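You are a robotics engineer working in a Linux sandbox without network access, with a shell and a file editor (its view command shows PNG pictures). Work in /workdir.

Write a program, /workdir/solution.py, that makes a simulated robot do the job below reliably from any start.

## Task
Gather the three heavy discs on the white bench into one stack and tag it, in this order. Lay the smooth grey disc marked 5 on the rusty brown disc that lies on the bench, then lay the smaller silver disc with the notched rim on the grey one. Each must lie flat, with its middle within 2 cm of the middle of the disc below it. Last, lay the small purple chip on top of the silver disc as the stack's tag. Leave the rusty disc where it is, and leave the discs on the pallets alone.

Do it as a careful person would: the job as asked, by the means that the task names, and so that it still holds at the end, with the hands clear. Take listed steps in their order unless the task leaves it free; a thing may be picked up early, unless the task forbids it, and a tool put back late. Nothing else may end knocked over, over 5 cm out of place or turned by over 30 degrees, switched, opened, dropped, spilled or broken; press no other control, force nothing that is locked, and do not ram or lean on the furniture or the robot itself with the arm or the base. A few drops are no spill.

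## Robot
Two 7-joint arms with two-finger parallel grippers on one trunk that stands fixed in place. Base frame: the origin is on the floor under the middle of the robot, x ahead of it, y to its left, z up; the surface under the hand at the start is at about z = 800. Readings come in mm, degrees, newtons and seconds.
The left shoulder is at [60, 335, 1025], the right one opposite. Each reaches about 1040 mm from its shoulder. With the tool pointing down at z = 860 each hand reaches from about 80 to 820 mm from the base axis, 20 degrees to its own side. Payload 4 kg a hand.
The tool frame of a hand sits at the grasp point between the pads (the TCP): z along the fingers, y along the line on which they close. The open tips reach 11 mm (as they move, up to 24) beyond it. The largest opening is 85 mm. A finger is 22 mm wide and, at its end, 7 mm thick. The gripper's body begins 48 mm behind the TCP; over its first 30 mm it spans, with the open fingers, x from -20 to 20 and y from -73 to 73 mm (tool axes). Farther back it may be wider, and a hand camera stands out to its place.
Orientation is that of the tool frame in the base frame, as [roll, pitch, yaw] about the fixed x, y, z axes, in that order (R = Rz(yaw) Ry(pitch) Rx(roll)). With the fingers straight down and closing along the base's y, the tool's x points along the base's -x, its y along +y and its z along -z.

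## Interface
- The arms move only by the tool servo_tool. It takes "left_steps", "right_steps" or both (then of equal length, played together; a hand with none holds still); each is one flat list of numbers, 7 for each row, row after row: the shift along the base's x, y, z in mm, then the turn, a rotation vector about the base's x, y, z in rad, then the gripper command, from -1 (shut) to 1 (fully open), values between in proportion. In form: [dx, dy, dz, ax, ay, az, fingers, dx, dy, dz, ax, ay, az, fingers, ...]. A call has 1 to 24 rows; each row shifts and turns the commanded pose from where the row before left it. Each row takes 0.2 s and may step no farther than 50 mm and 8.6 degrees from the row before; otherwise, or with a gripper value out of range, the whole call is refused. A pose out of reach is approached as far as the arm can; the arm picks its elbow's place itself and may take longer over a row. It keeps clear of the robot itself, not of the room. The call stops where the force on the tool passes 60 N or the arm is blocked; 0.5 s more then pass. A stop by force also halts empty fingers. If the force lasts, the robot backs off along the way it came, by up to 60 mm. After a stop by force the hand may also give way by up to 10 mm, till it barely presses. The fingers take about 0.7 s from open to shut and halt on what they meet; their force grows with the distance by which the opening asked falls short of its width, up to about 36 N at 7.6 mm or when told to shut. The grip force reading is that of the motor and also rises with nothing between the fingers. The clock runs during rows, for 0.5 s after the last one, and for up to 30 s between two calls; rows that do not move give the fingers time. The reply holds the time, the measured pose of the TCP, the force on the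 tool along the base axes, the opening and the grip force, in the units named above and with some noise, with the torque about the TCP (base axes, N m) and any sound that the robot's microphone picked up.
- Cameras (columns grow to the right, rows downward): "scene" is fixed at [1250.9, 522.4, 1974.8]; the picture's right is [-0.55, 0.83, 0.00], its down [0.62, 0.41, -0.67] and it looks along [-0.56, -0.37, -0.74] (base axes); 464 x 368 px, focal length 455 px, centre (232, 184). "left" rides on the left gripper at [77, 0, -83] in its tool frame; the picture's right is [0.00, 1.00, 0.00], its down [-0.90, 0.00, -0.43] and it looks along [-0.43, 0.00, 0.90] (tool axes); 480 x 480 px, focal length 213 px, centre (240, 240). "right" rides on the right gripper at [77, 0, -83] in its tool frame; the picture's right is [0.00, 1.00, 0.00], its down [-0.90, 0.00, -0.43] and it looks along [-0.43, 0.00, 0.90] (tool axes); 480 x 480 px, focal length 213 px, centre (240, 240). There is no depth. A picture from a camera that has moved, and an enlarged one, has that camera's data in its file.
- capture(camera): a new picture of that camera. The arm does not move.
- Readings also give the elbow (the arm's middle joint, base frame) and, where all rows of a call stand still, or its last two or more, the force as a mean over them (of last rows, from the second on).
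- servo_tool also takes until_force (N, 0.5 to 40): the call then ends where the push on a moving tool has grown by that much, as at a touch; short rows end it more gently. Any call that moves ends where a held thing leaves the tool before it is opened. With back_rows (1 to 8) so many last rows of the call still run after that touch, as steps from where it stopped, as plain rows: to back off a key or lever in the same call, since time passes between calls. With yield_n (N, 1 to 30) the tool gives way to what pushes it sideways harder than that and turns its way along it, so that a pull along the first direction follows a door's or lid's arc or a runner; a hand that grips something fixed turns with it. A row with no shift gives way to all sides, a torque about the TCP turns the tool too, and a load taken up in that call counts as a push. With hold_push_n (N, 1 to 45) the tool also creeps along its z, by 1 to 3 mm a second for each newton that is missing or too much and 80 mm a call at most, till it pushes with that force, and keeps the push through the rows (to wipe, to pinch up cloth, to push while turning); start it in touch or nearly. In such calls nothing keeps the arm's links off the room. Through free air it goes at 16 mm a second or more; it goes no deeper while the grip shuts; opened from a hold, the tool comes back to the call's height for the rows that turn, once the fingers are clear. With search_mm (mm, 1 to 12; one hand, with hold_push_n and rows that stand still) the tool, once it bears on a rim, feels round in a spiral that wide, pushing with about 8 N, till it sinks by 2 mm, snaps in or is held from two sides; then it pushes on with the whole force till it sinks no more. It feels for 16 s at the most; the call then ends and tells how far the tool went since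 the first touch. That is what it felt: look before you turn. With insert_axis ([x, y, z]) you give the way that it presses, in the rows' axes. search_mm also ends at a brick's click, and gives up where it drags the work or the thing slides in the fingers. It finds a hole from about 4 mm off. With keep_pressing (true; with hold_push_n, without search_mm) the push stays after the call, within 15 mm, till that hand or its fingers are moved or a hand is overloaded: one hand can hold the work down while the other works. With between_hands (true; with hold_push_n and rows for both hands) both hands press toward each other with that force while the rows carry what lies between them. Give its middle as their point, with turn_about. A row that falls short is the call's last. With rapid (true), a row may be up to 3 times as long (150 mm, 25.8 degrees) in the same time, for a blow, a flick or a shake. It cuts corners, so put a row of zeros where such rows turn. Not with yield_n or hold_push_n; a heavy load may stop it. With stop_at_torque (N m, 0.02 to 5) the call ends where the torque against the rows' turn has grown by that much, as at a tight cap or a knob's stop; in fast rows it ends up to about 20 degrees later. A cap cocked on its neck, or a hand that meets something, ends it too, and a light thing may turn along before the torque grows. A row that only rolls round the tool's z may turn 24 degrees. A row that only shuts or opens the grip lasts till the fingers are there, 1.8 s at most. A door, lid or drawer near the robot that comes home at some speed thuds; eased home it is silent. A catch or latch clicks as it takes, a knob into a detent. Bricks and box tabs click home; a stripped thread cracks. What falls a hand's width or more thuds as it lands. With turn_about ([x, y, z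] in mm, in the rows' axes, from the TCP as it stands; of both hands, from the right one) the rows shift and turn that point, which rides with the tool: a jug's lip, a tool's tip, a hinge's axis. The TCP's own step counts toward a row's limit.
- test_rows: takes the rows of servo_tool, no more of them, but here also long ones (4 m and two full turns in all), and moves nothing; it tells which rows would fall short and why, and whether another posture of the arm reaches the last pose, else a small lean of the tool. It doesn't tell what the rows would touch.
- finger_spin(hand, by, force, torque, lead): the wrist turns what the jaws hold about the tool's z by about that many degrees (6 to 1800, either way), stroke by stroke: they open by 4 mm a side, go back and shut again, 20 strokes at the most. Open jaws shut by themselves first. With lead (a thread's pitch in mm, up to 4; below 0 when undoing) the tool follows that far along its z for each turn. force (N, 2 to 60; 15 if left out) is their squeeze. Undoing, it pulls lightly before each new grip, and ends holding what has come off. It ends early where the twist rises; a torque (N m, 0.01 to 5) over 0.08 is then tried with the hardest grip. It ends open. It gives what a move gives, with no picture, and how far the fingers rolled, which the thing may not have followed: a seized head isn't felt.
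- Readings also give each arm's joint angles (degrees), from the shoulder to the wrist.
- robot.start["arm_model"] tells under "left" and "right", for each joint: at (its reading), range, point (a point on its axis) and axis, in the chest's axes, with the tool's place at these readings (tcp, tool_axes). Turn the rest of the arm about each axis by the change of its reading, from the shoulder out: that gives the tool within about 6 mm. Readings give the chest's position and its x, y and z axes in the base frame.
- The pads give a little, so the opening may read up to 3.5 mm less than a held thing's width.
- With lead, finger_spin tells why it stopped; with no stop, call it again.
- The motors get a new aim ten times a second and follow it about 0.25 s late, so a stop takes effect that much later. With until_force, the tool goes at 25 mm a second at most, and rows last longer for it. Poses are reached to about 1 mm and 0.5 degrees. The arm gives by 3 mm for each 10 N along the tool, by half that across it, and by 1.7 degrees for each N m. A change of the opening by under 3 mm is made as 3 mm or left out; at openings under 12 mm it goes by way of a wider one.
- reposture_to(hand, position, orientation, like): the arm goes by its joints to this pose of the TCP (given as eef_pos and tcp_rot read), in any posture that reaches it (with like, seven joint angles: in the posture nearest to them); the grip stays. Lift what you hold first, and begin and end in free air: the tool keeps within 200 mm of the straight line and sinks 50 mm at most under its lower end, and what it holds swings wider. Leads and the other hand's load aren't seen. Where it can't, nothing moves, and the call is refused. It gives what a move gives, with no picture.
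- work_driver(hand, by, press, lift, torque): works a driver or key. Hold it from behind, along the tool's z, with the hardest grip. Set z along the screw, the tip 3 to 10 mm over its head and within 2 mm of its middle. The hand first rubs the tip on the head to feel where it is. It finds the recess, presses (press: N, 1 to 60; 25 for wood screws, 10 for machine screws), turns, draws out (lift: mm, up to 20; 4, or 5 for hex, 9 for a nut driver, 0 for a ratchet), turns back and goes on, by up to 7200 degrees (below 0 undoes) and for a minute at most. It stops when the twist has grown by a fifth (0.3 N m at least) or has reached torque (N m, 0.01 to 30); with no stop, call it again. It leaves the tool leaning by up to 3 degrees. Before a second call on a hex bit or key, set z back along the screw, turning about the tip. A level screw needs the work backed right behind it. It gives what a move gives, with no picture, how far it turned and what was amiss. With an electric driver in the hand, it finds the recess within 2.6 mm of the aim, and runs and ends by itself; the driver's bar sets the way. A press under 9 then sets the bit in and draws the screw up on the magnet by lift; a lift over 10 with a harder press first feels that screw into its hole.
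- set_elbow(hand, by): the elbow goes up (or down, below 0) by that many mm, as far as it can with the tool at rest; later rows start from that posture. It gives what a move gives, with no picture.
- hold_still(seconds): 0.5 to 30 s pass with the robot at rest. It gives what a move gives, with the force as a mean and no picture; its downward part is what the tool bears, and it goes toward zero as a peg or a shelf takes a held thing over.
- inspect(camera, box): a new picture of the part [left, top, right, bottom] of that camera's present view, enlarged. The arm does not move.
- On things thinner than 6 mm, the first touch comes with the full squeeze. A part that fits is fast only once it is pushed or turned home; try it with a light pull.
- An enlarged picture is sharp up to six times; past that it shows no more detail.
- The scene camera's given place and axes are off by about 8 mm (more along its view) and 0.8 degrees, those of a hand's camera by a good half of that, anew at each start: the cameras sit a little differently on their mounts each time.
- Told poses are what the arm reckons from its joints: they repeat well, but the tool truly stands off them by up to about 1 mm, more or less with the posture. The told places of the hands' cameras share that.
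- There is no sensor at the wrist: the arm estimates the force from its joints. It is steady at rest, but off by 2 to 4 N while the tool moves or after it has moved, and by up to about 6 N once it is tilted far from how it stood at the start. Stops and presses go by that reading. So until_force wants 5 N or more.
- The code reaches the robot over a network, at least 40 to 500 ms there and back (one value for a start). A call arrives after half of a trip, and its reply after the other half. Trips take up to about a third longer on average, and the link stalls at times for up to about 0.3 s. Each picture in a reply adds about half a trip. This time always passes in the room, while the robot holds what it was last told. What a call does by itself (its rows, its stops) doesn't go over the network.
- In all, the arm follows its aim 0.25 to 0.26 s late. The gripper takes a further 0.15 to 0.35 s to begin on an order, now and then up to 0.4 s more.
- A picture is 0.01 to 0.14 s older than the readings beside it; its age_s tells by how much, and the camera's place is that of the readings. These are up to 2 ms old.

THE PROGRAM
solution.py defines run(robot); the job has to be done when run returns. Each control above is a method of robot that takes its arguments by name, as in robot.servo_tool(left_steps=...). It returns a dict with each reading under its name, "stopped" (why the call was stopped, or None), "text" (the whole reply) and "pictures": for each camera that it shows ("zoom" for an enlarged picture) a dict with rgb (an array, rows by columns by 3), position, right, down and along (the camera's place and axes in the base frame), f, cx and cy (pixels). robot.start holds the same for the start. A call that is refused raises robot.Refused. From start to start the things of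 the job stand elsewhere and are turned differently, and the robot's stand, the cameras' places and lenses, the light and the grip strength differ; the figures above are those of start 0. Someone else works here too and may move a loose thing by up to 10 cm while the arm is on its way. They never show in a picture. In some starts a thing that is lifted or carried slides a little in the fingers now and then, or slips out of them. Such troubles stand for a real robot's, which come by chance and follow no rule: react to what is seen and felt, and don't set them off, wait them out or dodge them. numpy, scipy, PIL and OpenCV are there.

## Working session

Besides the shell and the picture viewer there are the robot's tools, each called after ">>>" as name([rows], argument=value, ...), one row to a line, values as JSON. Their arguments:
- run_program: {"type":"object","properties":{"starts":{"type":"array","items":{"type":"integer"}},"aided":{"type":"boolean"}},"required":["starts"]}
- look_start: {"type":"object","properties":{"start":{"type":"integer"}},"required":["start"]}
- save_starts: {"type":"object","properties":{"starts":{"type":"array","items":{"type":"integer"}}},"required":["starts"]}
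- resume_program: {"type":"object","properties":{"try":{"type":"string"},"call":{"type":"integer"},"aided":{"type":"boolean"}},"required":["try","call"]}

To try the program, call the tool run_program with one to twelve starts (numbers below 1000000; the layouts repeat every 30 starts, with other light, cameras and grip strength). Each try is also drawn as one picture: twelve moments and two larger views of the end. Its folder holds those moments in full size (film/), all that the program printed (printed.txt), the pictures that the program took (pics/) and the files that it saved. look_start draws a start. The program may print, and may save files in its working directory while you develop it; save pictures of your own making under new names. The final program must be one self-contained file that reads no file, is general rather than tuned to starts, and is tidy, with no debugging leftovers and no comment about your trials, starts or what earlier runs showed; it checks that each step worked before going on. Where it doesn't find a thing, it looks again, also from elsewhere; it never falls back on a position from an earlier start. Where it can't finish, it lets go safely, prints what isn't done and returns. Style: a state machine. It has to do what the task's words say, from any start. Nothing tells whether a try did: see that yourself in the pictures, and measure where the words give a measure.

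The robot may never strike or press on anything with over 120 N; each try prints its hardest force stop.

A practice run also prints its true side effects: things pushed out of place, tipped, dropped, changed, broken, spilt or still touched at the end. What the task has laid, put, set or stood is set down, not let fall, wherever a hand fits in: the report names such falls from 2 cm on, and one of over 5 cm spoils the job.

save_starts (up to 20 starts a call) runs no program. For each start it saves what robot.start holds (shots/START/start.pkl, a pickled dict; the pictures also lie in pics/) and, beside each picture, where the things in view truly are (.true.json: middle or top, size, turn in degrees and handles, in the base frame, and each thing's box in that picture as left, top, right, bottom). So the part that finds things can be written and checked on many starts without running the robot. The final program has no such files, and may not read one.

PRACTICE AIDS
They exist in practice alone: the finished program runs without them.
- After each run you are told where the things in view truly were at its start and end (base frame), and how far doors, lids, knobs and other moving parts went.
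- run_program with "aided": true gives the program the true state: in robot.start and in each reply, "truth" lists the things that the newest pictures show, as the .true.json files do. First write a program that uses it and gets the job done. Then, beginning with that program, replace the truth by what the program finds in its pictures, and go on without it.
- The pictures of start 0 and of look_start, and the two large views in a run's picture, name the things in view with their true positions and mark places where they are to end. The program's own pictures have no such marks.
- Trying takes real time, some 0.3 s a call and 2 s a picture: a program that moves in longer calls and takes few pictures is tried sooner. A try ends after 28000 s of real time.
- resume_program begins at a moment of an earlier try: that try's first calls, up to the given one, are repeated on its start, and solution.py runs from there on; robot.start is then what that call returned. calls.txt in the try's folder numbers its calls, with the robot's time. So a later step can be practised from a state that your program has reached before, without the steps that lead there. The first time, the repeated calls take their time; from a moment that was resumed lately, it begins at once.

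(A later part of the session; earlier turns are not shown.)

```bash
cd /workdir; cat src/a_head.py src/b_vision.py
```

```text
"""Stack the grey and the silver disc on the rusty one and tag the stack with the purple chip.

The discs are wider than the jaws and too heavy for an outstretched arm, so each is pinched by
its ring wall (one finger in the bore, one on the rim) and always rests on something: it is
dragged beside the stack, its leading edge is lifted onto the stack, and then its trailing edge
is lifted and it is slid to the middle. The hand cameras check the outcome of every step, and
the next step is chosen from what they show. Lengths are in mm, angles in degrees.
"""
from collections import Counter, namedtuple
from contextlib import suppress
from itertools import product

import cv2
import numpy as np
from scipy.ndimage import map_coordinates
from scipy.optimize import least_squares
from scipy.sparse.csgraph import dijkstra
from scipy.spatial.transform import Rotation

Disc = namedtuple("Disc", "name radius height weight notch_depth")
RUSTY = Disc("rusty disc", 94.5, 18.0, 36.0, 0.0)
GREY = Disc("grey disc", 96.5, 18.0, 37.0, 0.0)
SILVER = Disc("silver disc", 87.0, 16.0, 27.0, 2.8)
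ORDER = (RUSTY, GREY, SILVER)
BORE = 28.0
NOTCHES = 24
CHIP = (50.0, 40.0, 3.0)

BENCH_Z = 800.0
BENCH_DEPTH = 400.0
UP = np.array([0.0, 0.0, 1.0])
FINGERS_DOWN = np.diag([-1.0, 1.0, -1.0])


# ---------------------------------------------------------------- geometry

def norm(vectors):
    return np.linalg.norm(vectors, axis=-1)


def heading(angle):
    """Level unit vectors (x, y) at the given angles from the base's x."""
    angle = np.radians(angle)
    return np.stack([np.cos(angle), np.sin(angle)], axis=-1)


def bearing(vector):
    return np.degrees(np.arctan2(vector[..., 1], vector[..., 0]))


def wrap(angle):
    return (angle + 180.0) % 360.0 - 180.0


def at_height(xy, z):
    xy = np.asarray(xy, float)
    return np.concatenate([xy, np.broadcast_to(z, xy.shape[:-1])[..., None]], axis=-1)


def yawed(angle):
    return Rotation.from_euler("z", angle, degrees=True).as_matrix()


def tipped(toward, tilt):
    """The rotations that raise the side facing `toward` by `tilt`."""
    axis = at_height(heading(np.asarray(toward) - 90.0), 0.0)
    return Rotation.from_rotvec(axis * np.radians(np.asarray(tilt, float))[..., None]).as_matrix()


def distance_to_segment(point, start, end):
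    span = end - start
    share = np.sum((point - start) * span, -1) / np.maximum(np.sum(span * span, -1), 1e-9)
    return norm(start + np.clip(share, 0, 1)[..., None] * span - point)


# The top of a stack: its middle, its radius and its height over the bench.
Stack = namedtuple("Stack", "xy radius height")

# How a disc lies: the middle of its underside, and its turn from lying flat.
Lie = namedtuple("Lie", "base turn")


def resting(disc, xy, stack):
    """How a disc lies at xy (one place or many): on the bench, leaning on the stack or on it."""
    xy = np.asarray(xy, float)
    tilt = rise = toward = np.zeros(xy.shape[:-1])
    if stack is not None:
        beyond = norm(stack.xy - xy) - stack.radius
        toward = bearing(stack.xy - xy)
        for _ in range(4):
            tilt = np.arctan2(stack.height, np.maximum(beyond, 0) + disc.radius * np.cos(tilt))
        tilt = np.where((beyond > 0) & (beyond < disc.radius - 2), tilt, 0.0)
        rise = np.where(beyond <= 0, stack.height, disc.radius * np.sin(tilt))
    return Lie(at_height(xy, BENCH_Z + rise), tipped(toward, np.degrees(tilt)))


def circle(lie, radius, level, count):
    """Points of a circle about a disc's axis, `level` over its underside."""
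    local = at_height(np.asarray(radius)[..., None] * heading(np.arange(count) * 360.0 / count), level)
    return lie.base[..., None, :] + local @ np.swapaxes(lie.turn, -1, -2)

# ---------------------------------------------------------------- vision

# The part of a hand's picture that the open gripper can cover (left half, mirrored).
GRIPPER_OUTLINE = np.array([(0, 330), (75, 315), (125, 258), (172, 258), (174, 310), (162, 362),
                            (240, 368), (240, 480), (0, 480)])
LEAST_MATCH, SURE_MATCH = 0.42, 0.6


class View:
    """A picture with its camera. `mount` is the camera's shift (mm) and turn (rad) on its mount."""

    def __init__(self, picture, mount=np.zeros(6), on_hand=True):
        self.picture = picture
        self.remount(mount)
        self.rgb = cv2.GaussianBlur(picture["rgb"].astype(np.float32), (0, 0), 0.8)
        free = np.zeros(self.rgb.shape[:2], np.uint8)
        free[3:-3, 3:-3] = 1
        if on_hand:
            cv2.fillPoly(free, [GRIPPER_OUTLINE, GRIPPER_OUTLINE * (-1, 1) + (479, 0)], 0)
        self.free = free.astype(bool)
        gx = cv2.Sobel(self.rgb, cv2.CV_32F, 1, 0, scale=0.125)
        gy = cv2.Sobel(self.rgb, cv2.CV_32F, 0, 1, scale=0.125)
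        xx, yy, xy = (gx * gx).mean(-1), (gy * gy).mean(-1), (gx * gy).mean(-1)
        edges = np.dstack([xx - yy, 2 * xy]) / (xx + yy + 9.0)[..., None]
        self.edges = cv2.GaussianBlur(edges, (0, 0), 0.8) @ np.array([1, 1j], np.complex64)
        self.log_rgb = np.log(self.rgb + 10.0)

    def remount(self, mount):
        axes = np.column_stack([self.picture[k] for k in ("right", "down", "along")])
        self.eye = self.picture["position"] + axes @ mount[:3]
        self.axes = axes @ Rotation.from_rotvec(mount[3:]).as_matrix()

    def project(self, points):
        """Pixels of points, as column + 1j * row."""
        local = (points - self.eye) @ self.axes
        scale = self.picture["f"] / np.maximum(local[..., 2], 1.0)
        return (local[..., 0] * scale + self.picture["cx"] - 0.5
                + 1j * (local[..., 1] * scale + self.picture["cy"] - 0.5))

    def onto_plane(self, pixels, point, normal):
        rays = np.stack([pixels.real + 0.5 - self.picture["cx"],
                         pixels.imag + 0.5 - self.picture["cy"],
                         np.full(pixels.shape, self.picture["f"])], axis=-1) @ self.axes.T
        return self.eye + rays * ((point - self.eye) @ normal / (rays @ normal))[..., None]

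    def index(self, pixels):
        rows, columns = self.free.shape
        return (np.clip(np.rint(pixels.imag), 0, rows - 1).astype(int),
                np.clip(np.rint(pixels.real), 0, columns - 1).astype(int))

    def sample(self, image, points):
        """The colours of an image of this view at points, and which of the points are in sight."""
        pixels = self.project(points)
        where = [pixels.imag, pixels.real]
        colours = [map_coordinates(image[..., k], where, order=1, mode="nearest") for k in range(3)]
        return np.stack(colours, axis=-1), self.free[self.index(pixels)]

    def edge_support(self, ring):
        """For each point of closed curves, how well an edge runs along there, and if it is in sight."""
        pixels = self.project(ring)
        tangent = np.roll(pixels, -1, -1) - np.roll(pixels, 1, -1)
        across = -(tangent / np.maximum(np.abs(tangent), 1e-6)) ** 2
        index = self.index(pixels)
        return (self.edges[index] * across.conj()).real * self.free[index], self.free[index]


def best_of(sightings):
    return max(filter(None, sightings), key=lambda sighting: sighting.score, default=None)


def grid(xs, ys):
    return np.stack(np.meshgrid(xs, ys, indexing="ij"), axis=-1)


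def grid_around(xy, span, step):
    offsets = np.arange(-span, span + step / 2, step)
    return (xy + grid(offsets, offsets)).reshape(-1, 2)


def redness(view, disc, lie):
    """The share of a disc's visible face that is rust-coloured."""
    index = view.index(view.project(circle(lie, (disc.radius + BORE) / 2, disc.height, 16)))
    red = view.log_rgb[..., 0] - view.log_rgb[..., 1] > 0.17
    return (red[index] & view.free[index]).sum(-1) / np.maximum(view.free[index].sum(-1), 1)


def edge_radii(disc):
    """The mean radii at which the top edges of a disc's rim and bore show."""
    return np.array([disc.radius - disc.notch_depth / 2, BORE]) - 0.6


def disc_scores(view, disc, places, stack, notch_phase=None):
    """How well the picture shows the disc's rim, bore and colour at each of the places (0 to 1)."""
    lie = resting(disc, places, stack)
    rim, bore = edge_radii(disc)
    if notch_phase is None:
        rim = np.full(50, rim)
    else:
        rim = rim + disc.notch_depth / 2 * np.cos(2 * np.pi * (np.arange(6 * NOTCHES) / 6 + notch_phase))
    score = 0.0
    for radii, weight in ((rim, 0.6), (np.full(24, bore), 0.4)):
        support, seen = view.edge_support(circle(lie, radii, disc.height, len(radii)))
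        score = score + weight * support.sum(-1) / np.maximum(seen.sum(-1), 0.7 * len(radii))
    red = redness(view, disc, lie)
    return score * np.clip(1.6 * (red if disc is RUSTY else 1 - red), 0, 1)


def match_near(view, disc, xy, stack):
    """The best match of the disc within a few mm of xy: (score, middle)."""
    places = grid_around(xy, 6.0, 1.0)
    phases = np.arange(6) / 6 if disc.notch_depth else [None]
    scores = np.max([disc_scores(view, disc, places, stack, phase) for phase in phases], axis=0)
    return scores.max(), places[scores.argmax()]


def edge_pixels(view, lie, radius, level, window):
    """Pixels of the strongest edge within `window` of a circle."""
    count = 100 if radius > 2 * BORE else 48
    offsets = np.arange(-window - 0.5, window + 0.6, 0.5)
    rings = np.stack([circle(lie, radius + offset, level, count) for offset in offsets], axis=1)
    colours, seen = view.sample(view.rgb, rings)
    change = norm(colours[:, 2:] - colours[:, :-2])
    peak = change.argmax(1)
    good = seen.all(1) & (change.max(1) > 4.0) & (peak > 0) & (peak < change.shape[1] - 1)
    return view.project(rings[np.arange(count), peak + 1][good])


def radial_errors(view, edges, lie, radii, level):
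    """How far the pixels of rim and bore lie from the circles they should be on."""
    normal = lie.turn[:, 2]
    middle = lie.base + level * normal
    return np.concatenate([norm(view.onto_plane(pixels, middle, normal) - middle) - radius
                           for pixels, radius in zip(edges, radii)])


def refine_disc(view, disc, xy, stack):
    """Fit the top edges of rim and bore. Returns the middle and the pixels of the two edges."""
    lie = resting(disc, xy, stack)

    def circles(trial):
        return Lie(lie.base + at_height(trial[:2], 0.0), lie.turn), edge_radii(disc) + trial[2:]

    fit = np.zeros(4)
    for window in (5.0, 3.5):
        moved, radii = circles(fit)
        edges = [edge_pixels(view, moved, radius, disc.height, window) for radius in radii]
        fit = least_squares(
            lambda trial: np.append(radial_errors(view, edges, *circles(trial), disc.height), 0.3 * trial),
            fit, loss="soft_l1", f_scale=0.7).x
    return xy + fit[:2], edges


# A disc in a picture: how well it matches, its middle, and the pixels of its rim and its bore.
Sighting = namedtuple("Sighting", "score xy edges")


def find_disc(view, disc, places, stack, expected=None):
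    """The best sighting of the disc among the places, or None. The expected place is preferred."""
    scores = disc_scores(view, disc, places, stack)
    peaks = [] if expected is None else [expected]
    for _ in range(4):
        peaks.append(places[scores.argmax()])
        scores[norm(places - peaks[-1]) < 20.0] = 0.0
    rival = {GREY: SILVER, SILVER: GREY}.get(disc)
    matches = []
    for peak in peaks:
        score, xy = match_near(view, disc, peak, stack)
        on_bench = resting(disc, xy, stack).base[2] == BENCH_Z
        if score > LEAST_MATCH and not (rival and on_bench and match_near(view, rival, xy, None)[0] > score):
            matches.append((score + 0.1 * (expected is not None and norm(xy - expected) < 15.0), xy))
    if not matches:
        return None
    score, xy = max(matches, key=lambda match: match[0])
    return Sighting(score, *refine_disc(view, disc, xy, stack))


def fit_mount(views, sightings, disc):
    """The camera's error on its mount under which sightings of a disc on the bench agree, and their scatter."""
    xy = np.mean([sighting.xy for sighting in sightings], axis=0)

    def misses(trial):
        lie = resting(disc, xy + trial[6:8], None)
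        for view in views:
            view.remount(trial[:6])
        return np.concatenate([radial_errors(view, sighting.edges, lie, edge_radii(disc) + trial[8:], disc.height)
                               for view, sighting in zip(views, sightings)])

    spread = np.array([5.0, 5.0, 7.0, 0.008, 0.008, 0.008, 20.0, 20.0, 0.3, 0.5])
    fit = least_squares(lambda trial: np.append(misses(trial), 1.5 * trial / spread),
                        np.zeros(10), x_scale=spread, loss="soft_l1").x
    return fit[:6], np.percentile(np.abs(misses(fit)), 70)


def find_bench_edge(views):
    """The x of the bench's near edge: the long straight step from the floor up to the bright top."""
    xs, ys = np.arange(250.0, 600.0, 2.0), np.arange(-450.0, 451.0, 10.0)
    steps = []
    for view in views:
        colours, seen = view.sample(view.log_rgb, at_height(grid(xs, ys), BENCH_Z))
        step = colours[6:, :, 2] - colours[:-6, :, 2]
        steps.append(np.ma.masked_array(step, ~(seen[6:] & seen[:-6])))
    profile = np.ma.median(np.ma.hstack(steps), axis=1).filled(0.0)
    profile = np.convolve(profile, np.ones(5) / 5, "same")
    return xs[3 + profile.argmax()] if profile.max() > 0.04 else None


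# The chip in a picture: how well it matches, its middle, the level it lies on and its heading.
Chip = namedtuple("Chip", "score xy z yaw")


def find_chip(view, xs, ys, z):
    """What looks most like a violet rectangle of the chip's size on the level z, over the grid."""
    step = xs[1] - xs[0]
    colours, seen = view.sample(view.rgb, at_height(grid(xs, ys), z + CHIP[2]))
    cast = np.median((view.rgb / (view.rgb[..., 1:2] + 1.0))[view.free], axis=0)
    red, _, blue = np.moveaxis(colours - cast * colours[..., 1:2], -1, 0)
    violet = (seen * np.clip(np.minimum(blue - 8.0, 2.0 * red + 20.0) / 20.0, 0, 1)).astype(np.float32)
    offsets = np.arange(-np.ceil(45 / step), np.ceil(45 / step) + 1) * step
    matches = []
    for yaw in np.arange(0.0, 180.0, 3.0 * step):
        local = np.abs(grid(offsets, offsets) @ np.column_stack([heading(yaw), heading(yaw + 90)]))
        outside = (local - np.array(CHIP[:2]) / 2).max(-1)
        inner = np.clip(0.5 - outside / step, 0, 1)
        border = (outside < 10.0) * (1 - inner)
        match = cv2.filter2D(violet, -1, inner / inner.sum() - border / border.sum(),
                             borderType=cv2.BORDER_CONSTANT)
        i, j = np.unravel_index(match.argmax(), match.shape)
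        matches.append(Chip(match[i, j], np.array([xs[i], ys[j]]), z, yaw))
    return best_of(matches)
```

```bash
cd /workdir; cat src/c_arm.py src/d_plan.py
```

```text
# ---------------------------------------------------------------- arms

Pose = namedtuple("Pose", "xyz turn")

UPPER_ARM, FOREARM, WRIST_TO_TCP = 421.0, 314.0, 310.0
SWIVEL = 70.0
OPEN = 85.0
HOVER = 95.0


class Setback(Exception):
    """A step did not come out as it should."""


def shifted(pose, by):
    return Pose(pose.xyz + by, pose.turn)


def backed_off(pose, by):
    return shifted(pose, -by * pose.turn[:, 2])


def tip_reach(gap):
    """How far the finger tips reach beyond the TCP at an opening."""
    return np.interp(gap, [0.0, 40.0, 61.5, 70.5, 85.0], [23.7, 22.0, 18.2, 15.9, 10.8])


class Arm:
    """One arm with its gripper and camera. `aim` is the commanded pose, `pose` the measured one."""

    def __init__(self, robot, side):
        self.robot, self.side = robot, side
        self.outward = 1.0 if side == "left" else -1.0
        self.shoulder = np.array([60.0, 335.0 * self.outward, 1025.0])
        self.rest = Pose(np.array([440.0, 480.0 * self.outward, 1100.0]),
                         yawed(25.0 * self.outward) @ FINGERS_DOWN)
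        self.mount = np.zeros(6)
        self.calibrated = False
        self.fingers = 1.0
        self.gripping = False
        self.note(robot.start)

    def note(self, reply):
        self.pose = Pose(np.array(reply[self.side + "_eef_pos"]),
                         Rotation.from_euler("xyz", reply[self.side + "_tcp_rot"], degrees=True).as_matrix())
        self.force = np.array(reply[self.side + "_ft_force"])
        self.elbow = np.array(reply[self.side + "_elbow"])
        self.gap = reply[self.side + "_finger_gap"]
        if reply["stopped"] or not self.gripping:
            self.aim = self.pose
        return reply["stopped"]

    def look(self):
        return View(self.robot.capture(camera=self.side)["pictures"][self.side], self.mount)

    def play(self, rows, **options):
        steps = [float(value) for row in rows for value in (*row, self.fingers)]
        return self.note(self.robot.servo_tool(**{self.side + "_steps": steps}, **options))

    def coordinates(self, pose):
        """A pose as position, yaw (unwound as the last joint allows) and lean, to interpolate."""
        yaw = wrap(bearing(pose.turn[:, 1]) - 90.0 - 100.0 * self.outward) + 100.0 * self.outward
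        lean = Rotation.from_matrix(pose.turn @ (yawed(yaw) @ FINGERS_DOWN).T).as_rotvec(degrees=True)
        return np.array([*pose.xyz, yaw, *lean])

    def move(self, *poses, stride=45.0, **options):
        """Go through the poses, `stride` mm a row. Returns why the move was stopped, or None."""
        rows = []
        for pose in poses:
            start, end = self.coordinates(self.aim), self.coordinates(pose)
            span = end - start
            count = int(max(norm(span[:3]), 5.5 * (abs(span[3]) + norm(span[4:]))) / stride) + 1
            for values in np.linspace(start, end, count + 1)[1:]:
                lean = Rotation.from_rotvec(values[4:], degrees=True).as_matrix()
                step = Pose(values[:3], lean @ yawed(values[3]) @ FINGERS_DOWN)
                turn = Rotation.from_matrix(step.turn @ self.aim.turn.T).as_rotvec()
                rows.append([*(step.xyz - self.aim.xyz), *turn])
                self.aim = step
        rows.append(np.zeros(6))
        for first in range(0, len(rows), 24):
            stopped = self.play(rows[first:first + 24], **options)
            if stopped:
                return stopped
        return None

    def travel(self, pose, stride=45.0):
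        """Go to a pose through free air, and be sure to have arrived."""
        for _ in range(3):
            self.move(pose, stride=stride)
            if norm(self.pose.xyz - pose.xyz) < 6.0:
                return
        raise Setback(f"the {self.side} hand did not get where it was sent")

    def set_fingers(self, gap):
        self.fingers = 2.0 * gap / OPEN - 1.0
        self.play(np.zeros((3, 6)))
        self.gripping = gap == 0.0

    def let_go(self):
        """Open the fingers on whatever is between them, back straight off and open them fully."""
        if self.gap > 10.0:
            self.set_fingers(min(self.gap + 15.0, OPEN))
        self.gripping = False
        self.travel(backed_off(self.pose, HOVER), stride=25.0)
        self.set_fingers(OPEN)

    def touch_down(self, pose):
        """Lower the hand until it touches near the pose. Returns how much higher that was, or None."""
        self.move(shifted(pose, 8.0 * UP), stride=20.0)
        if self.move(shifted(pose, -8.0 * UP), stride=2.0, until_force=6.0):
            return self.pose.xyz[2] - pose.xyz[2]
        return None

    def unfold(self):
        """Take the resting pose with the elbow outward, whatever the posture at the start."""
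        angles = Rotation.from_matrix(self.rest.turn).as_euler("xyz", degrees=True)
        self.note(self.robot.reposture_to(hand=self.side, position=self.rest.xyz.tolist(),
                                          orientation=angles.tolist(), like=[-75, 18, -65, 88, 16, 83, 158]))

    def elbow_for(self, pose):
        """Wrist and elbow (from the shoulder) for tool poses, with the elbow swung outward."""
        wrist = pose.xyz - WRIST_TO_TCP * pose.turn[..., 2] - self.shoulder
        length = norm(wrist)[..., None]
        along = wrist / length
        aside = np.cross(UP, along) / norm(np.cross(UP, along))[..., None]
        cosine = np.clip((UPPER_ARM ** 2 + length ** 2 - FOREARM ** 2) / (2 * UPPER_ARM * length), -1, 1)
        up, out = heading(SWIVEL)
        bend = up * np.cross(along, aside) + out * self.outward * aside
        return wrist, UPPER_ARM * (cosine * along + np.sqrt(1 - cosine ** 2) * bend)

    def swing_elbow_out(self):
        """With the elbow out to the side, the shoulder has more strength to spare."""
        for _ in range(4):
            drop = self.shoulder[2] + self.elbow_for(self.pose)[1][2] - self.elbow[2]
            if drop > -12.0:
                break
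            self.note(self.robot.set_elbow(hand=self.side, by=float(drop)))

    def strain(self, pose, pull=np.zeros(3)):
        """The shoulder's torque (N m) at tool poses where the hand exerts `pull`; inf out of reach."""
        wrist, elbow = self.elbow_for(pose)
        weights = np.cross(1.98 * elbow + 2.99 * wrist + 313.0 * pose.turn[..., 2], -9.81 * UP)
        axis = np.cross(UP, elbow)
        torque = np.sum((weights - np.cross(pose.xyz - self.shoulder, pull)) * axis, -1) / norm(axis)
        within = (norm(wrist) < UPPER_ARM + FOREARM - 15.0) & (norm(wrist[..., :2]) > 200.0)
        return np.where(within, torque / 1000.0, np.inf)

    def tool_turn(self, closing, lean, places):
        """Fingers down, closing along a heading and leaning to its left, as the wrist allows at places."""
        azimuth = np.max(self.outward * bearing(places[..., :2] - self.shoulder[:2]))
        twist = (self.outward * (closing - 90.0) - azimuth + 5.0) % 360.0
        return tipped(closing + 90.0, lean) @ yawed(closing - 90.0 + 180.0 * (twist >= 180.0)) @ FINGERS_DOWN


# ---------------------------------------------------------------- planning

FRICTION = 0.4
GIVE = np.array([0.2, 0.2, 0.27])
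LAG = 0.12
OVERLAP = 28.0
FINGER_WIDTH = 22.0
BORE_FLAT = np.sqrt(BORE ** 2 - (FINGER_WIDTH / 2) ** 2)
EASY_STRAIN, HIGH_STRAIN, MOST_STRAIN = 29.0, 35.0, 37.0
STATIONS = 20

# The lies that a disc is taken through, and the force (N) that the hand exerts on it at each.
Course = namedtuple("Course", "lies pulls")

# A grip, how many lies of a course it can go through, and how ill it suits that course.
Plan = namedtuple("Plan", "grip count cost")


def cheapest(plans):
    return min(plans, key=lambda plan: plan.cost, default=None)


def grip_radius(disc):
    return (disc.radius + BORE_FLAT) / 2 - 1.0


def wall(disc):
    return disc.radius - BORE_FLAT


class Grip:
    """A pinch of a disc's wall on the side with a given heading, with the tips over its underside."""

    def __init__(self, arm, disc, side, lean, lies):
        self.arm, self.disc, self.side = arm, disc, side
        middle = grip_radius(disc) * heading(side)
        self.turn = arm.tool_turn(side, lean, lies.base[:, :2] + middle)
        along = self.turn[:, 2]
        tips = 1.5 + 7.0 * norm(lies.turn[0, :2, 2]) + FINGER_WIDTH / 2 * norm(along[:2])
        contact = (tips + disc.height) / 2
        self.offset = at_height(middle, contact) - along * (tip_reach(wall(disc)) + (contact - tips) / along[2])

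    def pose(self, lie):
        return Pose(lie.base + lie.turn @ self.offset, lie.turn @ self.turn)

    def disc_middle(self):
        return (self.arm.pose.xyz - self.arm.pose.turn @ self.turn.T @ self.offset)[:2]

    def holds(self):
        return abs(self.arm.gap - wall(self.disc)) < 5.0

    def follow(self, course, part, **options):
        """Take the disc through a part of its course. Returns whether it got there.

        The aims make up for the arm's give. Under load the hand tips a little less than the disc,
        so that the outer finger bears with its tip and not on the rim's top edge.
        """
        arm, poses = self.arm, self.pose(course.lies)
        turned = np.degrees(norm(course.lies.turn[:, :, 2] - course.lies.turn[0, :, 2]))
        lag = tipped(np.full(len(turned), self.side), -np.minimum(LAG * course.pulls[:, 2], turned))
        aims = list(map(Pose, poses.xyz + course.pulls * GIVE, lag @ poses.turn))

        def shortfall():
            return np.maximum(poses.xyz[part][-1] - arm.pose.xyz, [-np.inf, -np.inf, 0.0])

        if arm.move(*aims[part], **options) or not self.holds():
            return False
        if 2.0 < norm(shortfall()) < 15.0 and arm.move(shifted(arm.aim, shortfall()), **options):
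            return False
        return self.holds() and norm(shortfall()) < 7.0


def finger_room(other):
    """How far a disc's rim must stay from another thing for an open finger to fit between."""
    return 16.0 + 0.45 * max(other.height, 18.0)


def flat(places, height):
    return Lie(at_height(places, BENCH_Z + height), np.tile(np.eye(3), (len(places), 1, 1)))


def drag_course(disc, path, height):
    """Slide a disc flat along a path."""
    lengths = np.concatenate([[0.0], np.cumsum(norm(np.diff(path, axis=0)))])
    stations = np.linspace(0.0, lengths[-1], STATIONS)
    places = np.column_stack([np.interp(stations, lengths, path[:, k]) for k in range(2)])
    way = heading(bearing(np.gradient(places, axis=0)))
    return Course(flat(places, height), at_height(FRICTION * disc.weight * way, 0.0))


RAISED = 4


def lean_course(disc, xy, stack, side):
    """Raise one side of the disc (the first RAISED lies), then pull it that way until it overlaps the stack."""
    way, reach = heading(side), stack.radius + disc.radius - OVERLAP
    ahead, aside = (stack.xy - xy) @ way, abs((stack.xy - xy) @ heading(side + 90.0))
    slant = np.arcsin(min(aside / reach, 0.95))
    overlap_arc = np.arccos((reach ** 2 + disc.radius ** 2 - stack.radius ** 2) / (2 * reach * disc.radius))
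    tilt = np.arcsin(min((stack.height + 10.0) / disc.radius / (1 + np.cos(slant + overlap_arc)), 0.6))
    travel = ahead - reach * np.cos(slant) + disc.radius * (1 - np.cos(tilt))
    tilts = np.concatenate([np.linspace(0.0, tilt, RAISED), np.full(4, tilt)])
    travels = np.concatenate([np.zeros(RAISED), np.linspace(0.25, 1.0, 4) * travel])
    places = xy + (travels - disc.radius * (1 - np.cos(tilts)))[:, None] * way
    lies = Lie(at_height(places, BENCH_Z + disc.radius * np.sin(tilts)),
               tipped(np.full(len(tilts), side), np.degrees(tilts)))
    lift = disc.weight * disc.radius / (disc.radius + grip_radius(disc))
    return Course(lies, at_height(FRICTION * (disc.weight - lift) * (travels > 0)[:, None] * way, lift))


def slide_course(disc, xy, stack):
    """Lift the trailing edge of a leaning disc until it is level, then push it to the middle."""
    level = drag_course(disc, np.array([xy, stack.xy]), stack.height)
    overhang = np.maximum(norm(level.lies.base[:, :2] - stack.xy) - stack.radius, 0.0)
    lifts = disc.weight * overhang / (overhang + grip_radius(disc)) + 3.0
    pulls = level.pulls * (1 - lifts / disc.weight)[:, None] + lifts[:, None] * UP
    pulls[0, :2] = 0.0
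    start = resting(disc, xy, stack)
    return Course(Lie(np.vstack([start.base, level.lies.base]), np.vstack([start.turn[None], level.lies.turn])),
                  np.vstack([pulls[0], pulls]))


def choose_grip(arms, disc, course, sides, others=()):
    """The plan that takes the disc farthest along the course with the least effort, or None."""
    plans = []
    for side in sides:
        finger = course.lies.base[:, :2] + (disc.radius + 12.0) * heading(side)
        free = np.ones(len(finger), bool)
        for other in others:
            free &= norm(finger - other.xy) > other.radius + finger_room(other) - 7.0
        askew = course.pulls[:, :2] @ np.column_stack([heading(side), heading(side + 90.0)]) / 15.0
        for arm, lean in product(arms, (0.0, -10.0, 10.0, -20.0, 20.0)):
            grip = Grip(arm, disc, side, lean, course.lies)
            poses = grip.pose(course.lies)
            strain = arm.strain(poses, course.pulls)
            hover = arm.strain(shifted(poses, -HOVER * poses.turn[:, :, 2]))
            count = np.argmin(np.append(free & (strain < MOST_STRAIN) & np.isfinite(hover), False))
            if count > 1:
                excess = np.maximum(strain[:count].max() - [EASY_STRAIN, HIGH_STRAIN], 0.0)
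                cost = (excess @ [0.7, 1.5] + (0.06 + 0.01 * course.pulls[:, 2].max()) * abs(lean)
                        + 4.0 * np.max(askew[:count, 1] ** 2) - 0.3 * askew[:count, 0].mean()
                        + 8.0 * (1 - count / len(free)) + 1.0 * (count < len(free)))
                plans.append(Plan(grip, count, cost))
    return cheapest(plans)


def routes(disc, start, goals, others, edge):
    """The shortest paths for a disc over the bench to each goal: (length, path) or None."""
    keep_off = [other.radius + disc.radius + 14.0 for other in others]
    corners = [other.xy + (distance + 4.0) * heading(np.arange(0.0, 360.0, 15.0))
               for other, distance in zip(others, keep_off)]
    nodes = np.vstack([start, goals, *corners])
    usable = (nodes[:, 0] > edge + 45.0) & (nodes[:, 0] < edge + BENCH_DEPTH - disc.radius)
    joined = np.ones((len(nodes), len(nodes)), bool)
    for other, distance in zip(others, keep_off):
        usable &= norm(nodes - other.xy) >= distance
        least = np.full(len(nodes), distance)
        least[0] = min(distance, norm(start - other.xy)) - 0.5
        joined &= distance_to_segment(other.xy, nodes[:, None], nodes[None]) >= least[:, None]
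    lengths, before = dijkstra((norm(nodes[:, None] - nodes[None]) + 1.0) * (joined & usable),
                               indices=0, return_predecessors=True)
    found = []
    for goal in range(1, len(goals) + 1):
        path = [goal]
        while path[0] > 0:
            path.insert(0, before[path[0]])
        found.append((lengths[goal], nodes[path]) if path[0] == 0 else None)
    return found


def plan_lean(arms, disc, xy, stack, others, edge, margin=0.0):
    """The plan to lean the disc on the stack from xy, or None if the place doesn't allow it.

    A grip askew to the stack needs more tilt, but may be nearer to the shoulder.
    """
    distance = norm(stack.xy - xy)
    if not -2.0 < distance - stack.radius - disc.radius - finger_room(stack) < 22.0 or xy[0] < edge + 35.0 + margin:
        return None
    plans = []
    for slant in (0.0, -25.0, 25.0, -45.0, 45.0, -60.0, 60.0):
        aside = (stack.radius + disc.radius - OVERLAP) * heading(slant)[1]
        side = bearing(stack.xy - xy) + np.degrees(np.arcsin(aside / distance))
        course = lean_course(disc, xy, stack, side)
        end, tilt = course.lies.base[-1, :2], np.degrees(np.arccos(course.lies.turn[-1, 2, 2]))
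        heels = np.vstack([xy - disc.radius * heading(side),
                           end - disc.radius * heading(side - np.linspace(0.0, slant, 4))])
        if tilt > 22.0 or heels[:, 0].min() < edge + 8.0 + margin or any(
                distance_to_segment(other.xy, xy, end) < other.radius + disc.radius + 5.0 + margin for other in others):
            continue
        plan = choose_grip(arms, disc, course, [side], others)
        after = plan and plan.count == len(course.pulls) and plan_slide(arms, disc, end, stack, others)
        if after:
            plans.append(plan._replace(cost=plan.cost + 0.4 * after.cost + 0.02 * abs(slant)))
    return cheapest(plans)


def plan_slide(arms, disc, xy, stack, others):
    """The plan to slide a leaning disc at least so far that it stays on the stack, or None."""
    course = slide_course(disc, xy, stack)
    plan = choose_grip(arms, disc, course, [bearing(xy - stack.xy)], others)
    if plan is None or norm(course.lies.base[plan.count - 1, :2] - stack.xy) > stack.radius - 25.0:
        return None
    return plan


Staging = namedtuple("Staging", "path cost")


def plan_staging(arms, disc, xy, stack, others, edge):
    """The path to the best place beside the stack to lean the disc from, or None."""
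    spots = stack.xy + (stack.radius + disc.radius + finger_room(stack) + 4.0) * heading(np.arange(0.0, 360.0, 5.0))
    options = []
    for spot, route in zip(spots, routes(disc, xy, spots, [stack, *others], edge)):
        plan = route and plan_lean(arms, disc, spot, stack, others, edge, margin=8.0)
        if plan:
            options.append(Staging(route[1], plan.cost + route[0] / 250.0))
    return cheapest(options)


TAG_RADIUS = 44.0

# The arm for the chip, the width between its pads, the tool's turn at both ends, and where to lay it.
ChipPlan = namedtuple("ChipPlan", "arm width pick_turn lay_turn spot cost")


def pinch_pose(xy, z, turn, gap):
    """The pose at which the finger tips stand about xy, with their lowest corner at the height z."""
    tips = at_height(xy, z + FINGER_WIDTH / 2 * abs(turn[2, 0]))
    return Pose(tips - tip_reach(gap) * turn[:, 2], turn)


def plan_chip(arms, chip, stack):
    """How to take the chip and lay it on the ring of the stack's top."""
    plans = []
    for arm, (width, offset), lean in product(arms, ((CHIP[1], 90.0), (CHIP[0], 0.0)), (0.0, -9.0, 9.0, -18.0, 18.0)):
        closing = chip.yaw + offset
        pick = pinch_pose(chip.xy, chip.z, arm.tool_turn(closing, lean, chip.xy), width)
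        fingers = chip.xy + np.outer([-1, 1], (width / 2 + 20.0) * heading(closing))
        cramped = max(stack.radius + 30.0 - norm(fingers - stack.xy).min(), 0.0)
        for around, twist in product((0.0, -35.0, 35.0), np.arange(-90.0, 91.0, 30.0)):
            spot = stack.xy + TAG_RADIUS * heading(bearing(chip.xy - stack.xy) + around)
            turn = yawed(twist) @ pick.turn
            lay = pinch_pose(spot, BENCH_Z + stack.height, turn, width)
            strain = max(arm.strain(backed_off(pose, by)) for pose in (pick, lay) for by in (0.0, HOVER))
            if strain < MOST_STRAIN and np.allclose(turn, arm.tool_turn(closing + twist, lean, spot)):
                cost = abs(lean) + 0.1 * width + 0.02 * (abs(around) + abs(twist)) + cramped + 0.1 * strain
                plans.append(ChipPlan(arm, width, pick.turn, turn, spot, cost))
    if not plans:
        raise Setback("the chip is out of reach")
    return cheapest(plans)
```

```bash
cd /workdir; cat src/e_job.py
```

```text
# ---------------------------------------------------------------- the job

LOOKOUTS = ((490.0, 300.0), (520.0, 90.0), (520.0, 500.0), (420.0, 200.0))
CALIBRATION_VIEWS = ((0.0, 1090.0), (0.0, 1000.0), (0.0, 935.0), (85.0, 935.0), (170.0, 935.0))
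SEARCH_RANGE = 140.0
CENTRED = 8.0
MOST_TRIES = 14


class Job:
    """The state machine. Each state is a method that returns the next one, or None at the end."""

    def __init__(self, robot):
        self.arms = (Arm(robot, "left"), Arm(robot, "right"))
        self.edge = None
        self.places = {}
        self.chip = None
        self.chip_plan = None
        self.stacked = 1
        self.tagged = False

    # -- what is known

    @property
    def disc(self):
        """The disc that is to go on the stack next."""
        return ORDER[self.stacked]

    @property
    def stack(self):
        top = ORDER[self.stacked - 1]
        return Stack(self.places[top], top.radius, sum(disc.height for disc in ORDER[:self.stacked]))

    def stack_for(self, disc):
        """The stack that a disc can lie or lean on, if any."""
        index = ORDER.index(disc)
        if not 0 < index <= self.stacked or ORDER[index - 1] not in self.places:
            return None
        below = ORDER[:index]
        return Stack(self.places[below[-1]], below[-1].radius, sum(other.height for other in below))

    def lie(self, disc):
        return resting(disc, self.places[disc], self.stack_for(disc))

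    def loose_things(self):
        things = [Stack(self.places[disc], disc.radius, disc.height) for disc in ORDER[self.stacked + 1:]]
        return things + [Stack(self.chip.xy, norm(np.array(CHIP[:2])) / 2, CHIP[2])]

    # -- looking

    def track_disc(self, view, disc):
        """Find a disc at or around the place where it should be, and note where it is."""
        places = grid_around(self.places[disc], SEARCH_RANGE, 4.0)
        sighting = find_disc(view, disc, places, self.stack_for(disc), self.places[disc])
        if sighting is None:
            raise Setback(f"the {disc.name} is not where it was")
        self.places[disc] = sighting.xy
        return sighting

    def inspect_discs(self, arm):
        """Measure the disc in work anew, and its neighbours if they are in plain view."""
        view = arm.look()
        for disc in ORDER[self.stacked - 1:]:
            in_view = view.edge_support(circle(self.lie(disc), disc.radius, disc.height, 24))[1].mean() > 0.6
            if disc is self.disc or in_view and norm(self.places[disc] - self.places[self.disc]) > 130.0:
                self.track_disc(view, disc)

    def search_chip(self, view, xs, ys):
        """Look for the chip on the bench and, once the stack is complete, on its top."""
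        chip = find_chip(view, xs, ys, BENCH_Z)
        if self.stacked == len(ORDER):
            top = self.stack
            around = np.arange(-top.radius - 45.0, top.radius + 45.0, 2.0)
            on_top = find_chip(view, top.xy[0] + around, top.xy[1] + around, BENCH_Z + top.height)
            if on_top.score > LEAST_MATCH and norm(on_top.xy - top.xy) < top.radius:
                chip = on_top
        if chip.score < LEAST_MATCH:
            return None
        around = np.arange(-60.0, 60.0)
        return find_chip(view, chip.xy[0] + around, chip.xy[1] + around, chip.z)

    def inspect_chip(self, arm):
        around = np.arange(-SEARCH_RANGE - 30.0, SEARCH_RANGE + 30.0, 2.0)
        chip = self.search_chip(arm.look(), self.chip.xy[0] + around, self.chip.xy[1] + around)
        if chip is None:
            raise Setback("the chip is not where it was")
        self.chip = chip

    def search_bench(self, views):
        """Look all over the bench for the things that aren't in the stack. Returns their sightings by name."""
        xs, ys = np.arange(self.edge, self.edge + BENCH_DEPTH + 20.0, 4.0), np.arange(-680.0, 760.0, 4.0)
        work_begun = all(arm.calibrated for arm in self.arms)
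        sightings = {}
        for disc in ORDER[self.stacked:] if work_begun else ORDER:
            sightings[disc.name] = best_of(find_disc(view, disc, grid(xs, ys).reshape(-1, 2), self.stack_for(disc),
                                                     self.places.get(disc)) for view in views)
            if sightings[disc.name]:
                self.places[disc] = sightings[disc.name].xy
        sightings["chip"] = best_of(self.search_chip(view, xs, ys) for view in views)
        self.chip = sightings["chip"] or self.chip
        return sightings

    # -- handling

    def bring(self, arm, pose):
        """Send an empty, open hand to a pose, with the other one out of its way."""
        for other in self.arms:
            if other is not arm and norm(other.pose.xyz - other.rest.xyz) > 10.0:
                other.travel(other.rest)
        arm.travel(pose)

    def take(self, plan):
        """Look from above and pinch the disc. Returns False if things have moved and the plan is stale."""
        if plan is None:
            raise Setback(f"no grip on the {self.disc.name} is within reach")
        grip, arm, disc = plan.grip, plan.grip.arm, self.disc
        self.bring(arm, backed_off(grip.pose(self.lie(disc)), HOVER))
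        arm.swing_elbow_out()
        before = dict(self.places)
        self.inspect_discs(arm)
        if any(norm(self.places[other] - before[other]) > 9.0 for other in before):
            return False
        pose = grip.pose(self.lie(disc))
        arm.set_fingers(min(wall(disc) + 15.0, OPEN))
        if arm.move(backed_off(pose, 32.0)) or arm.move(pose, stride=5.0, until_force=10.0):
            raise Setback(f"the fingers met something on their way down to the {disc.name}")
        arm.set_fingers(0.0)
        if not grip.holds():
            raise Setback(f"the fingers did not close on the wall of the {disc.name}")
        return True

    def set_down(self, grip):
        """Ease the held disc onto what is below it, let go and look at the outcome."""
        arm, disc = grip.arm, self.disc
        arm.set_fingers(0.0)
        self.places[disc] = grip.disc_middle()
        if grip.holds():
            arm.move(grip.pose(self.lie(disc)), stride=6.0)
        arm.let_go()
        self.inspect_discs(arm)
        return self.choose_step

    def drag(self, waypoints, height, others):
        """Slide the disc flat through the waypoints, as far as one grip can take it."""
        def course():
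            return drag_course(self.disc, np.vstack([self.places[self.disc], waypoints]), height)

        plan = choose_grip(self.arms, self.disc, course(), np.arange(0.0, 360.0, 15.0), others)
        if not self.take(plan):
            return self.choose_step
        plan.grip.follow(course(), slice(plan.count), stride=16.0)
        return self.set_down(plan.grip)

    # -- states

    def prepare(self):
        for arm in self.arms:
            arm.unfold()
        return self.survey

    def survey(self):
        """Find the bench's edge, the loose discs and the chip, from more places while there is doubt."""
        views, sightings = [], {"bench": None}
        for x, y in LOOKOUTS:
            for arm in self.arms:
                self.bring(arm, Pose(np.array([x, y * arm.outward, 1150.0]), tipped(0.0, 15.0) @ FINGERS_DOWN))
                views.append(arm.look())
            self.edge = self.edge or find_bench_edge(views)
            if self.edge:
                sightings = self.search_bench(views)
                if all(sighting and sighting.score > SURE_MATCH for sighting in sightings.values()):
                    break
        for name, sighting in sightings.items():
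            if sighting is None:
                raise Setback(f"the {name} was not found")
        return self.calibrate

    def calibrate(self):
        """Measure how each hand camera sits, from views of one disc with the hand turned differently."""
        for arm in (arm for arm in self.arms if not arm.calibrated):
            disc = min((RUSTY, GREY), key=lambda disc: norm(self.places[disc] - arm.shoulder[:2]))
            views, sightings, mount = [], [], arm.mount
            for twist, height in CALIBRATION_VIEWS:
                away = self.places[disc] - arm.shoulder[:2]
                xy = arm.shoulder[:2] + min(norm(away) - 40.0, 620.0) * heading(bearing(away))
                self.bring(arm, Pose(at_height(xy, height), yawed(bearing(away) + twist * arm.outward) @ FINGERS_DOWN))
                views.append(arm.look())
                views[-1].remount(mount)
                sightings.append(self.track_disc(views[-1], disc))
                mount, scatter = fit_mount(views, sightings, disc)
                if scatter > 1.5:
                    raise Setback(f"the views of the {disc.name} do not agree")
            arm.mount, arm.calibrated = mount, True
            self.track_disc(views[2], disc)
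        return self.choose_step

    def choose_step(self):
        """Tell from where the disc in work lies what has to be done with it."""
        if self.stacked == len(ORDER):
            return self.check_chip
        distance = norm(self.places[self.disc] - self.stack.xy)
        if distance < CENTRED:
            self.stacked += 1
            return self.choose_step
        if distance < self.stack.radius:
            return self.centre
        return self.slide if distance < self.stack.radius + self.disc.radius - 5.0 else self.stage

    def stage(self):
        """Drag the disc toward the best place beside the stack, unless it lies well enough."""
        setting = (self.arms, self.disc, self.places[self.disc], self.stack, self.loose_things(), self.edge)
        here, best = plan_lean(*setting), plan_staging(*setting)
        if here and (best is None or here.cost < best.cost + 0.8):
            return self.lean
        if best is None:
            raise Setback(f"there is no place to lift the {self.disc.name} from")
        return self.drag(best.path[1:], 0.0, [self.stack, *self.loose_things()])

    def lean(self):
        """Raise the disc's leading edge and rest it on the stack."""
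        plan = plan_lean(self.arms, self.disc, self.places[self.disc], self.stack, self.loose_things(), self.edge)
        if not self.take(plan):
            return self.choose_step
        course = lean_course(self.disc, self.places[self.disc], self.stack, plan.grip.side)
        if plan.grip.follow(course, slice(RAISED), stride=6.0):
            plan.grip.follow(course, slice(RAISED, None), stride=8.0, until_force=15.0)
        return self.set_down(plan.grip)

    def slide(self):
        """Lift the leaning disc's trailing edge and push it onto the stack."""
        plan = plan_slide(self.arms, self.disc, self.places[self.disc], self.stack, self.loose_things())
        if not self.take(plan):
            return self.choose_step
        course = slide_course(self.disc, self.places[self.disc], self.stack)
        if plan.grip.follow(course, slice(2), stride=5.0):
            plan.grip.follow(course, slice(2, plan.count), stride=10.0)
        return self.set_down(plan.grip)

    def centre(self):
        """Bring the disc that lies on the stack to its middle."""
        return self.drag([self.stack.xy], self.stack.height, [])

    def check_chip(self):
        self.tagged = self.chip.z > BENCH_Z and 22.0 < norm(self.chip.xy - self.stack.xy) < self.stack.radius - 22.0
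        return None if self.tagged else self.pick_chip

    def pick_chip(self):
        """Look from above and pinch the chip by its edges, the tips just clear of what it lies on."""
        plan, before = plan_chip(self.arms, self.chip, self.stack), self.chip
        arm = plan.arm
        self.bring(arm, backed_off(pinch_pose(self.chip.xy, self.chip.z, plan.pick_turn, OPEN), HOVER))
        self.inspect_chip(arm)
        if norm(self.chip.xy - before.xy) > 20.0:
            return self.check_chip
        self.chip_plan = plan = plan_chip([arm], self.chip, self.stack)
        opening = plan.width + 18.0
        arm.set_fingers(opening)
        pose = pinch_pose(self.chip.xy, self.chip.z, plan.pick_turn, opening)
        arm.travel(backed_off(pose, 60.0))
        level = arm.touch_down(pose)
        if level is None or abs(level) > 2.5:
            raise Setback("the fingers did not come down beside the chip")
        arm.move(pinch_pose(self.chip.xy, self.chip.z + level + 0.4, plan.pick_turn, plan.width))
        arm.set_fingers(0.0)
        if abs(arm.gap - plan.width) > 5.0:
            raise Setback("the fingers did not close on the chip")
        return self.lay_chip

    def lay_chip(self):
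        """Carry the chip low to the stack, rise there, and set it down on the ring."""
        plan, top = self.chip_plan, self.stack
        arm, level, away = plan.arm, BENCH_Z + top.height, self.chip.xy - top.xy
        near, nearer = (top.xy + min(norm(away), top.radius + gap) * heading(bearing(away)) for gap in (85.0, 50.0))
        way = ((self.chip.xy, self.chip.z + 10.0, plan.pick_turn), (near, self.chip.z + 10.0, plan.pick_turn),
               (nearer, level + 10.0, plan.pick_turn), (plan.spot, level + 10.0, plan.lay_turn))
        stopped = arm.move(*(pinch_pose(*point, plan.width) for point in way), stride=25.0)
        if stopped or abs(arm.gap - plan.width) > 5.0:
            raise Setback("the chip slipped out")
        if arm.touch_down(pinch_pose(plan.spot, level, plan.lay_turn, plan.width)) is None:
            raise Setback("the top of the stack is not where it should be")
        arm.move(shifted(arm.pose, 0.3 * UP))
        arm.let_go()
        self.inspect_chip(arm)
        return self.check_chip

    def recover(self):
        """Free any hand that is down at the work, then look at everything anew."""
        for arm in self.arms:
            if arm.pose.xyz[2] < BENCH_Z + HOVER:
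                arm.let_go()
        return self.survey

    def finish(self):
        self.recover()
        for arm in self.arms:
            arm.move(arm.rest)

    def report(self):
        left = [f"laying the {disc.name} on the stack" for disc in ORDER[self.stacked:]]
        left += [] if self.tagged else ["tagging the stack with the chip"]
        return "Not done: " + ", ".join(left) + "." if left else "The discs are stacked and tagged."


def run(robot):
    job = Job(robot)
    tries = Counter()
    state = job.prepare
    while state is not None:
        tries[state.__name__, job.stacked] += 1
        if state != job.choose_step and tries[state.__name__, job.stacked] > MOST_TRIES:
            break
        try:
            state = state()
        except (Setback, robot.Refused) as setback:
            print(f"Setback: {setback}.")
            state = job.recover
    with suppress(Setback, robot.Refused):
        job.finish()
    print(job.report())
```

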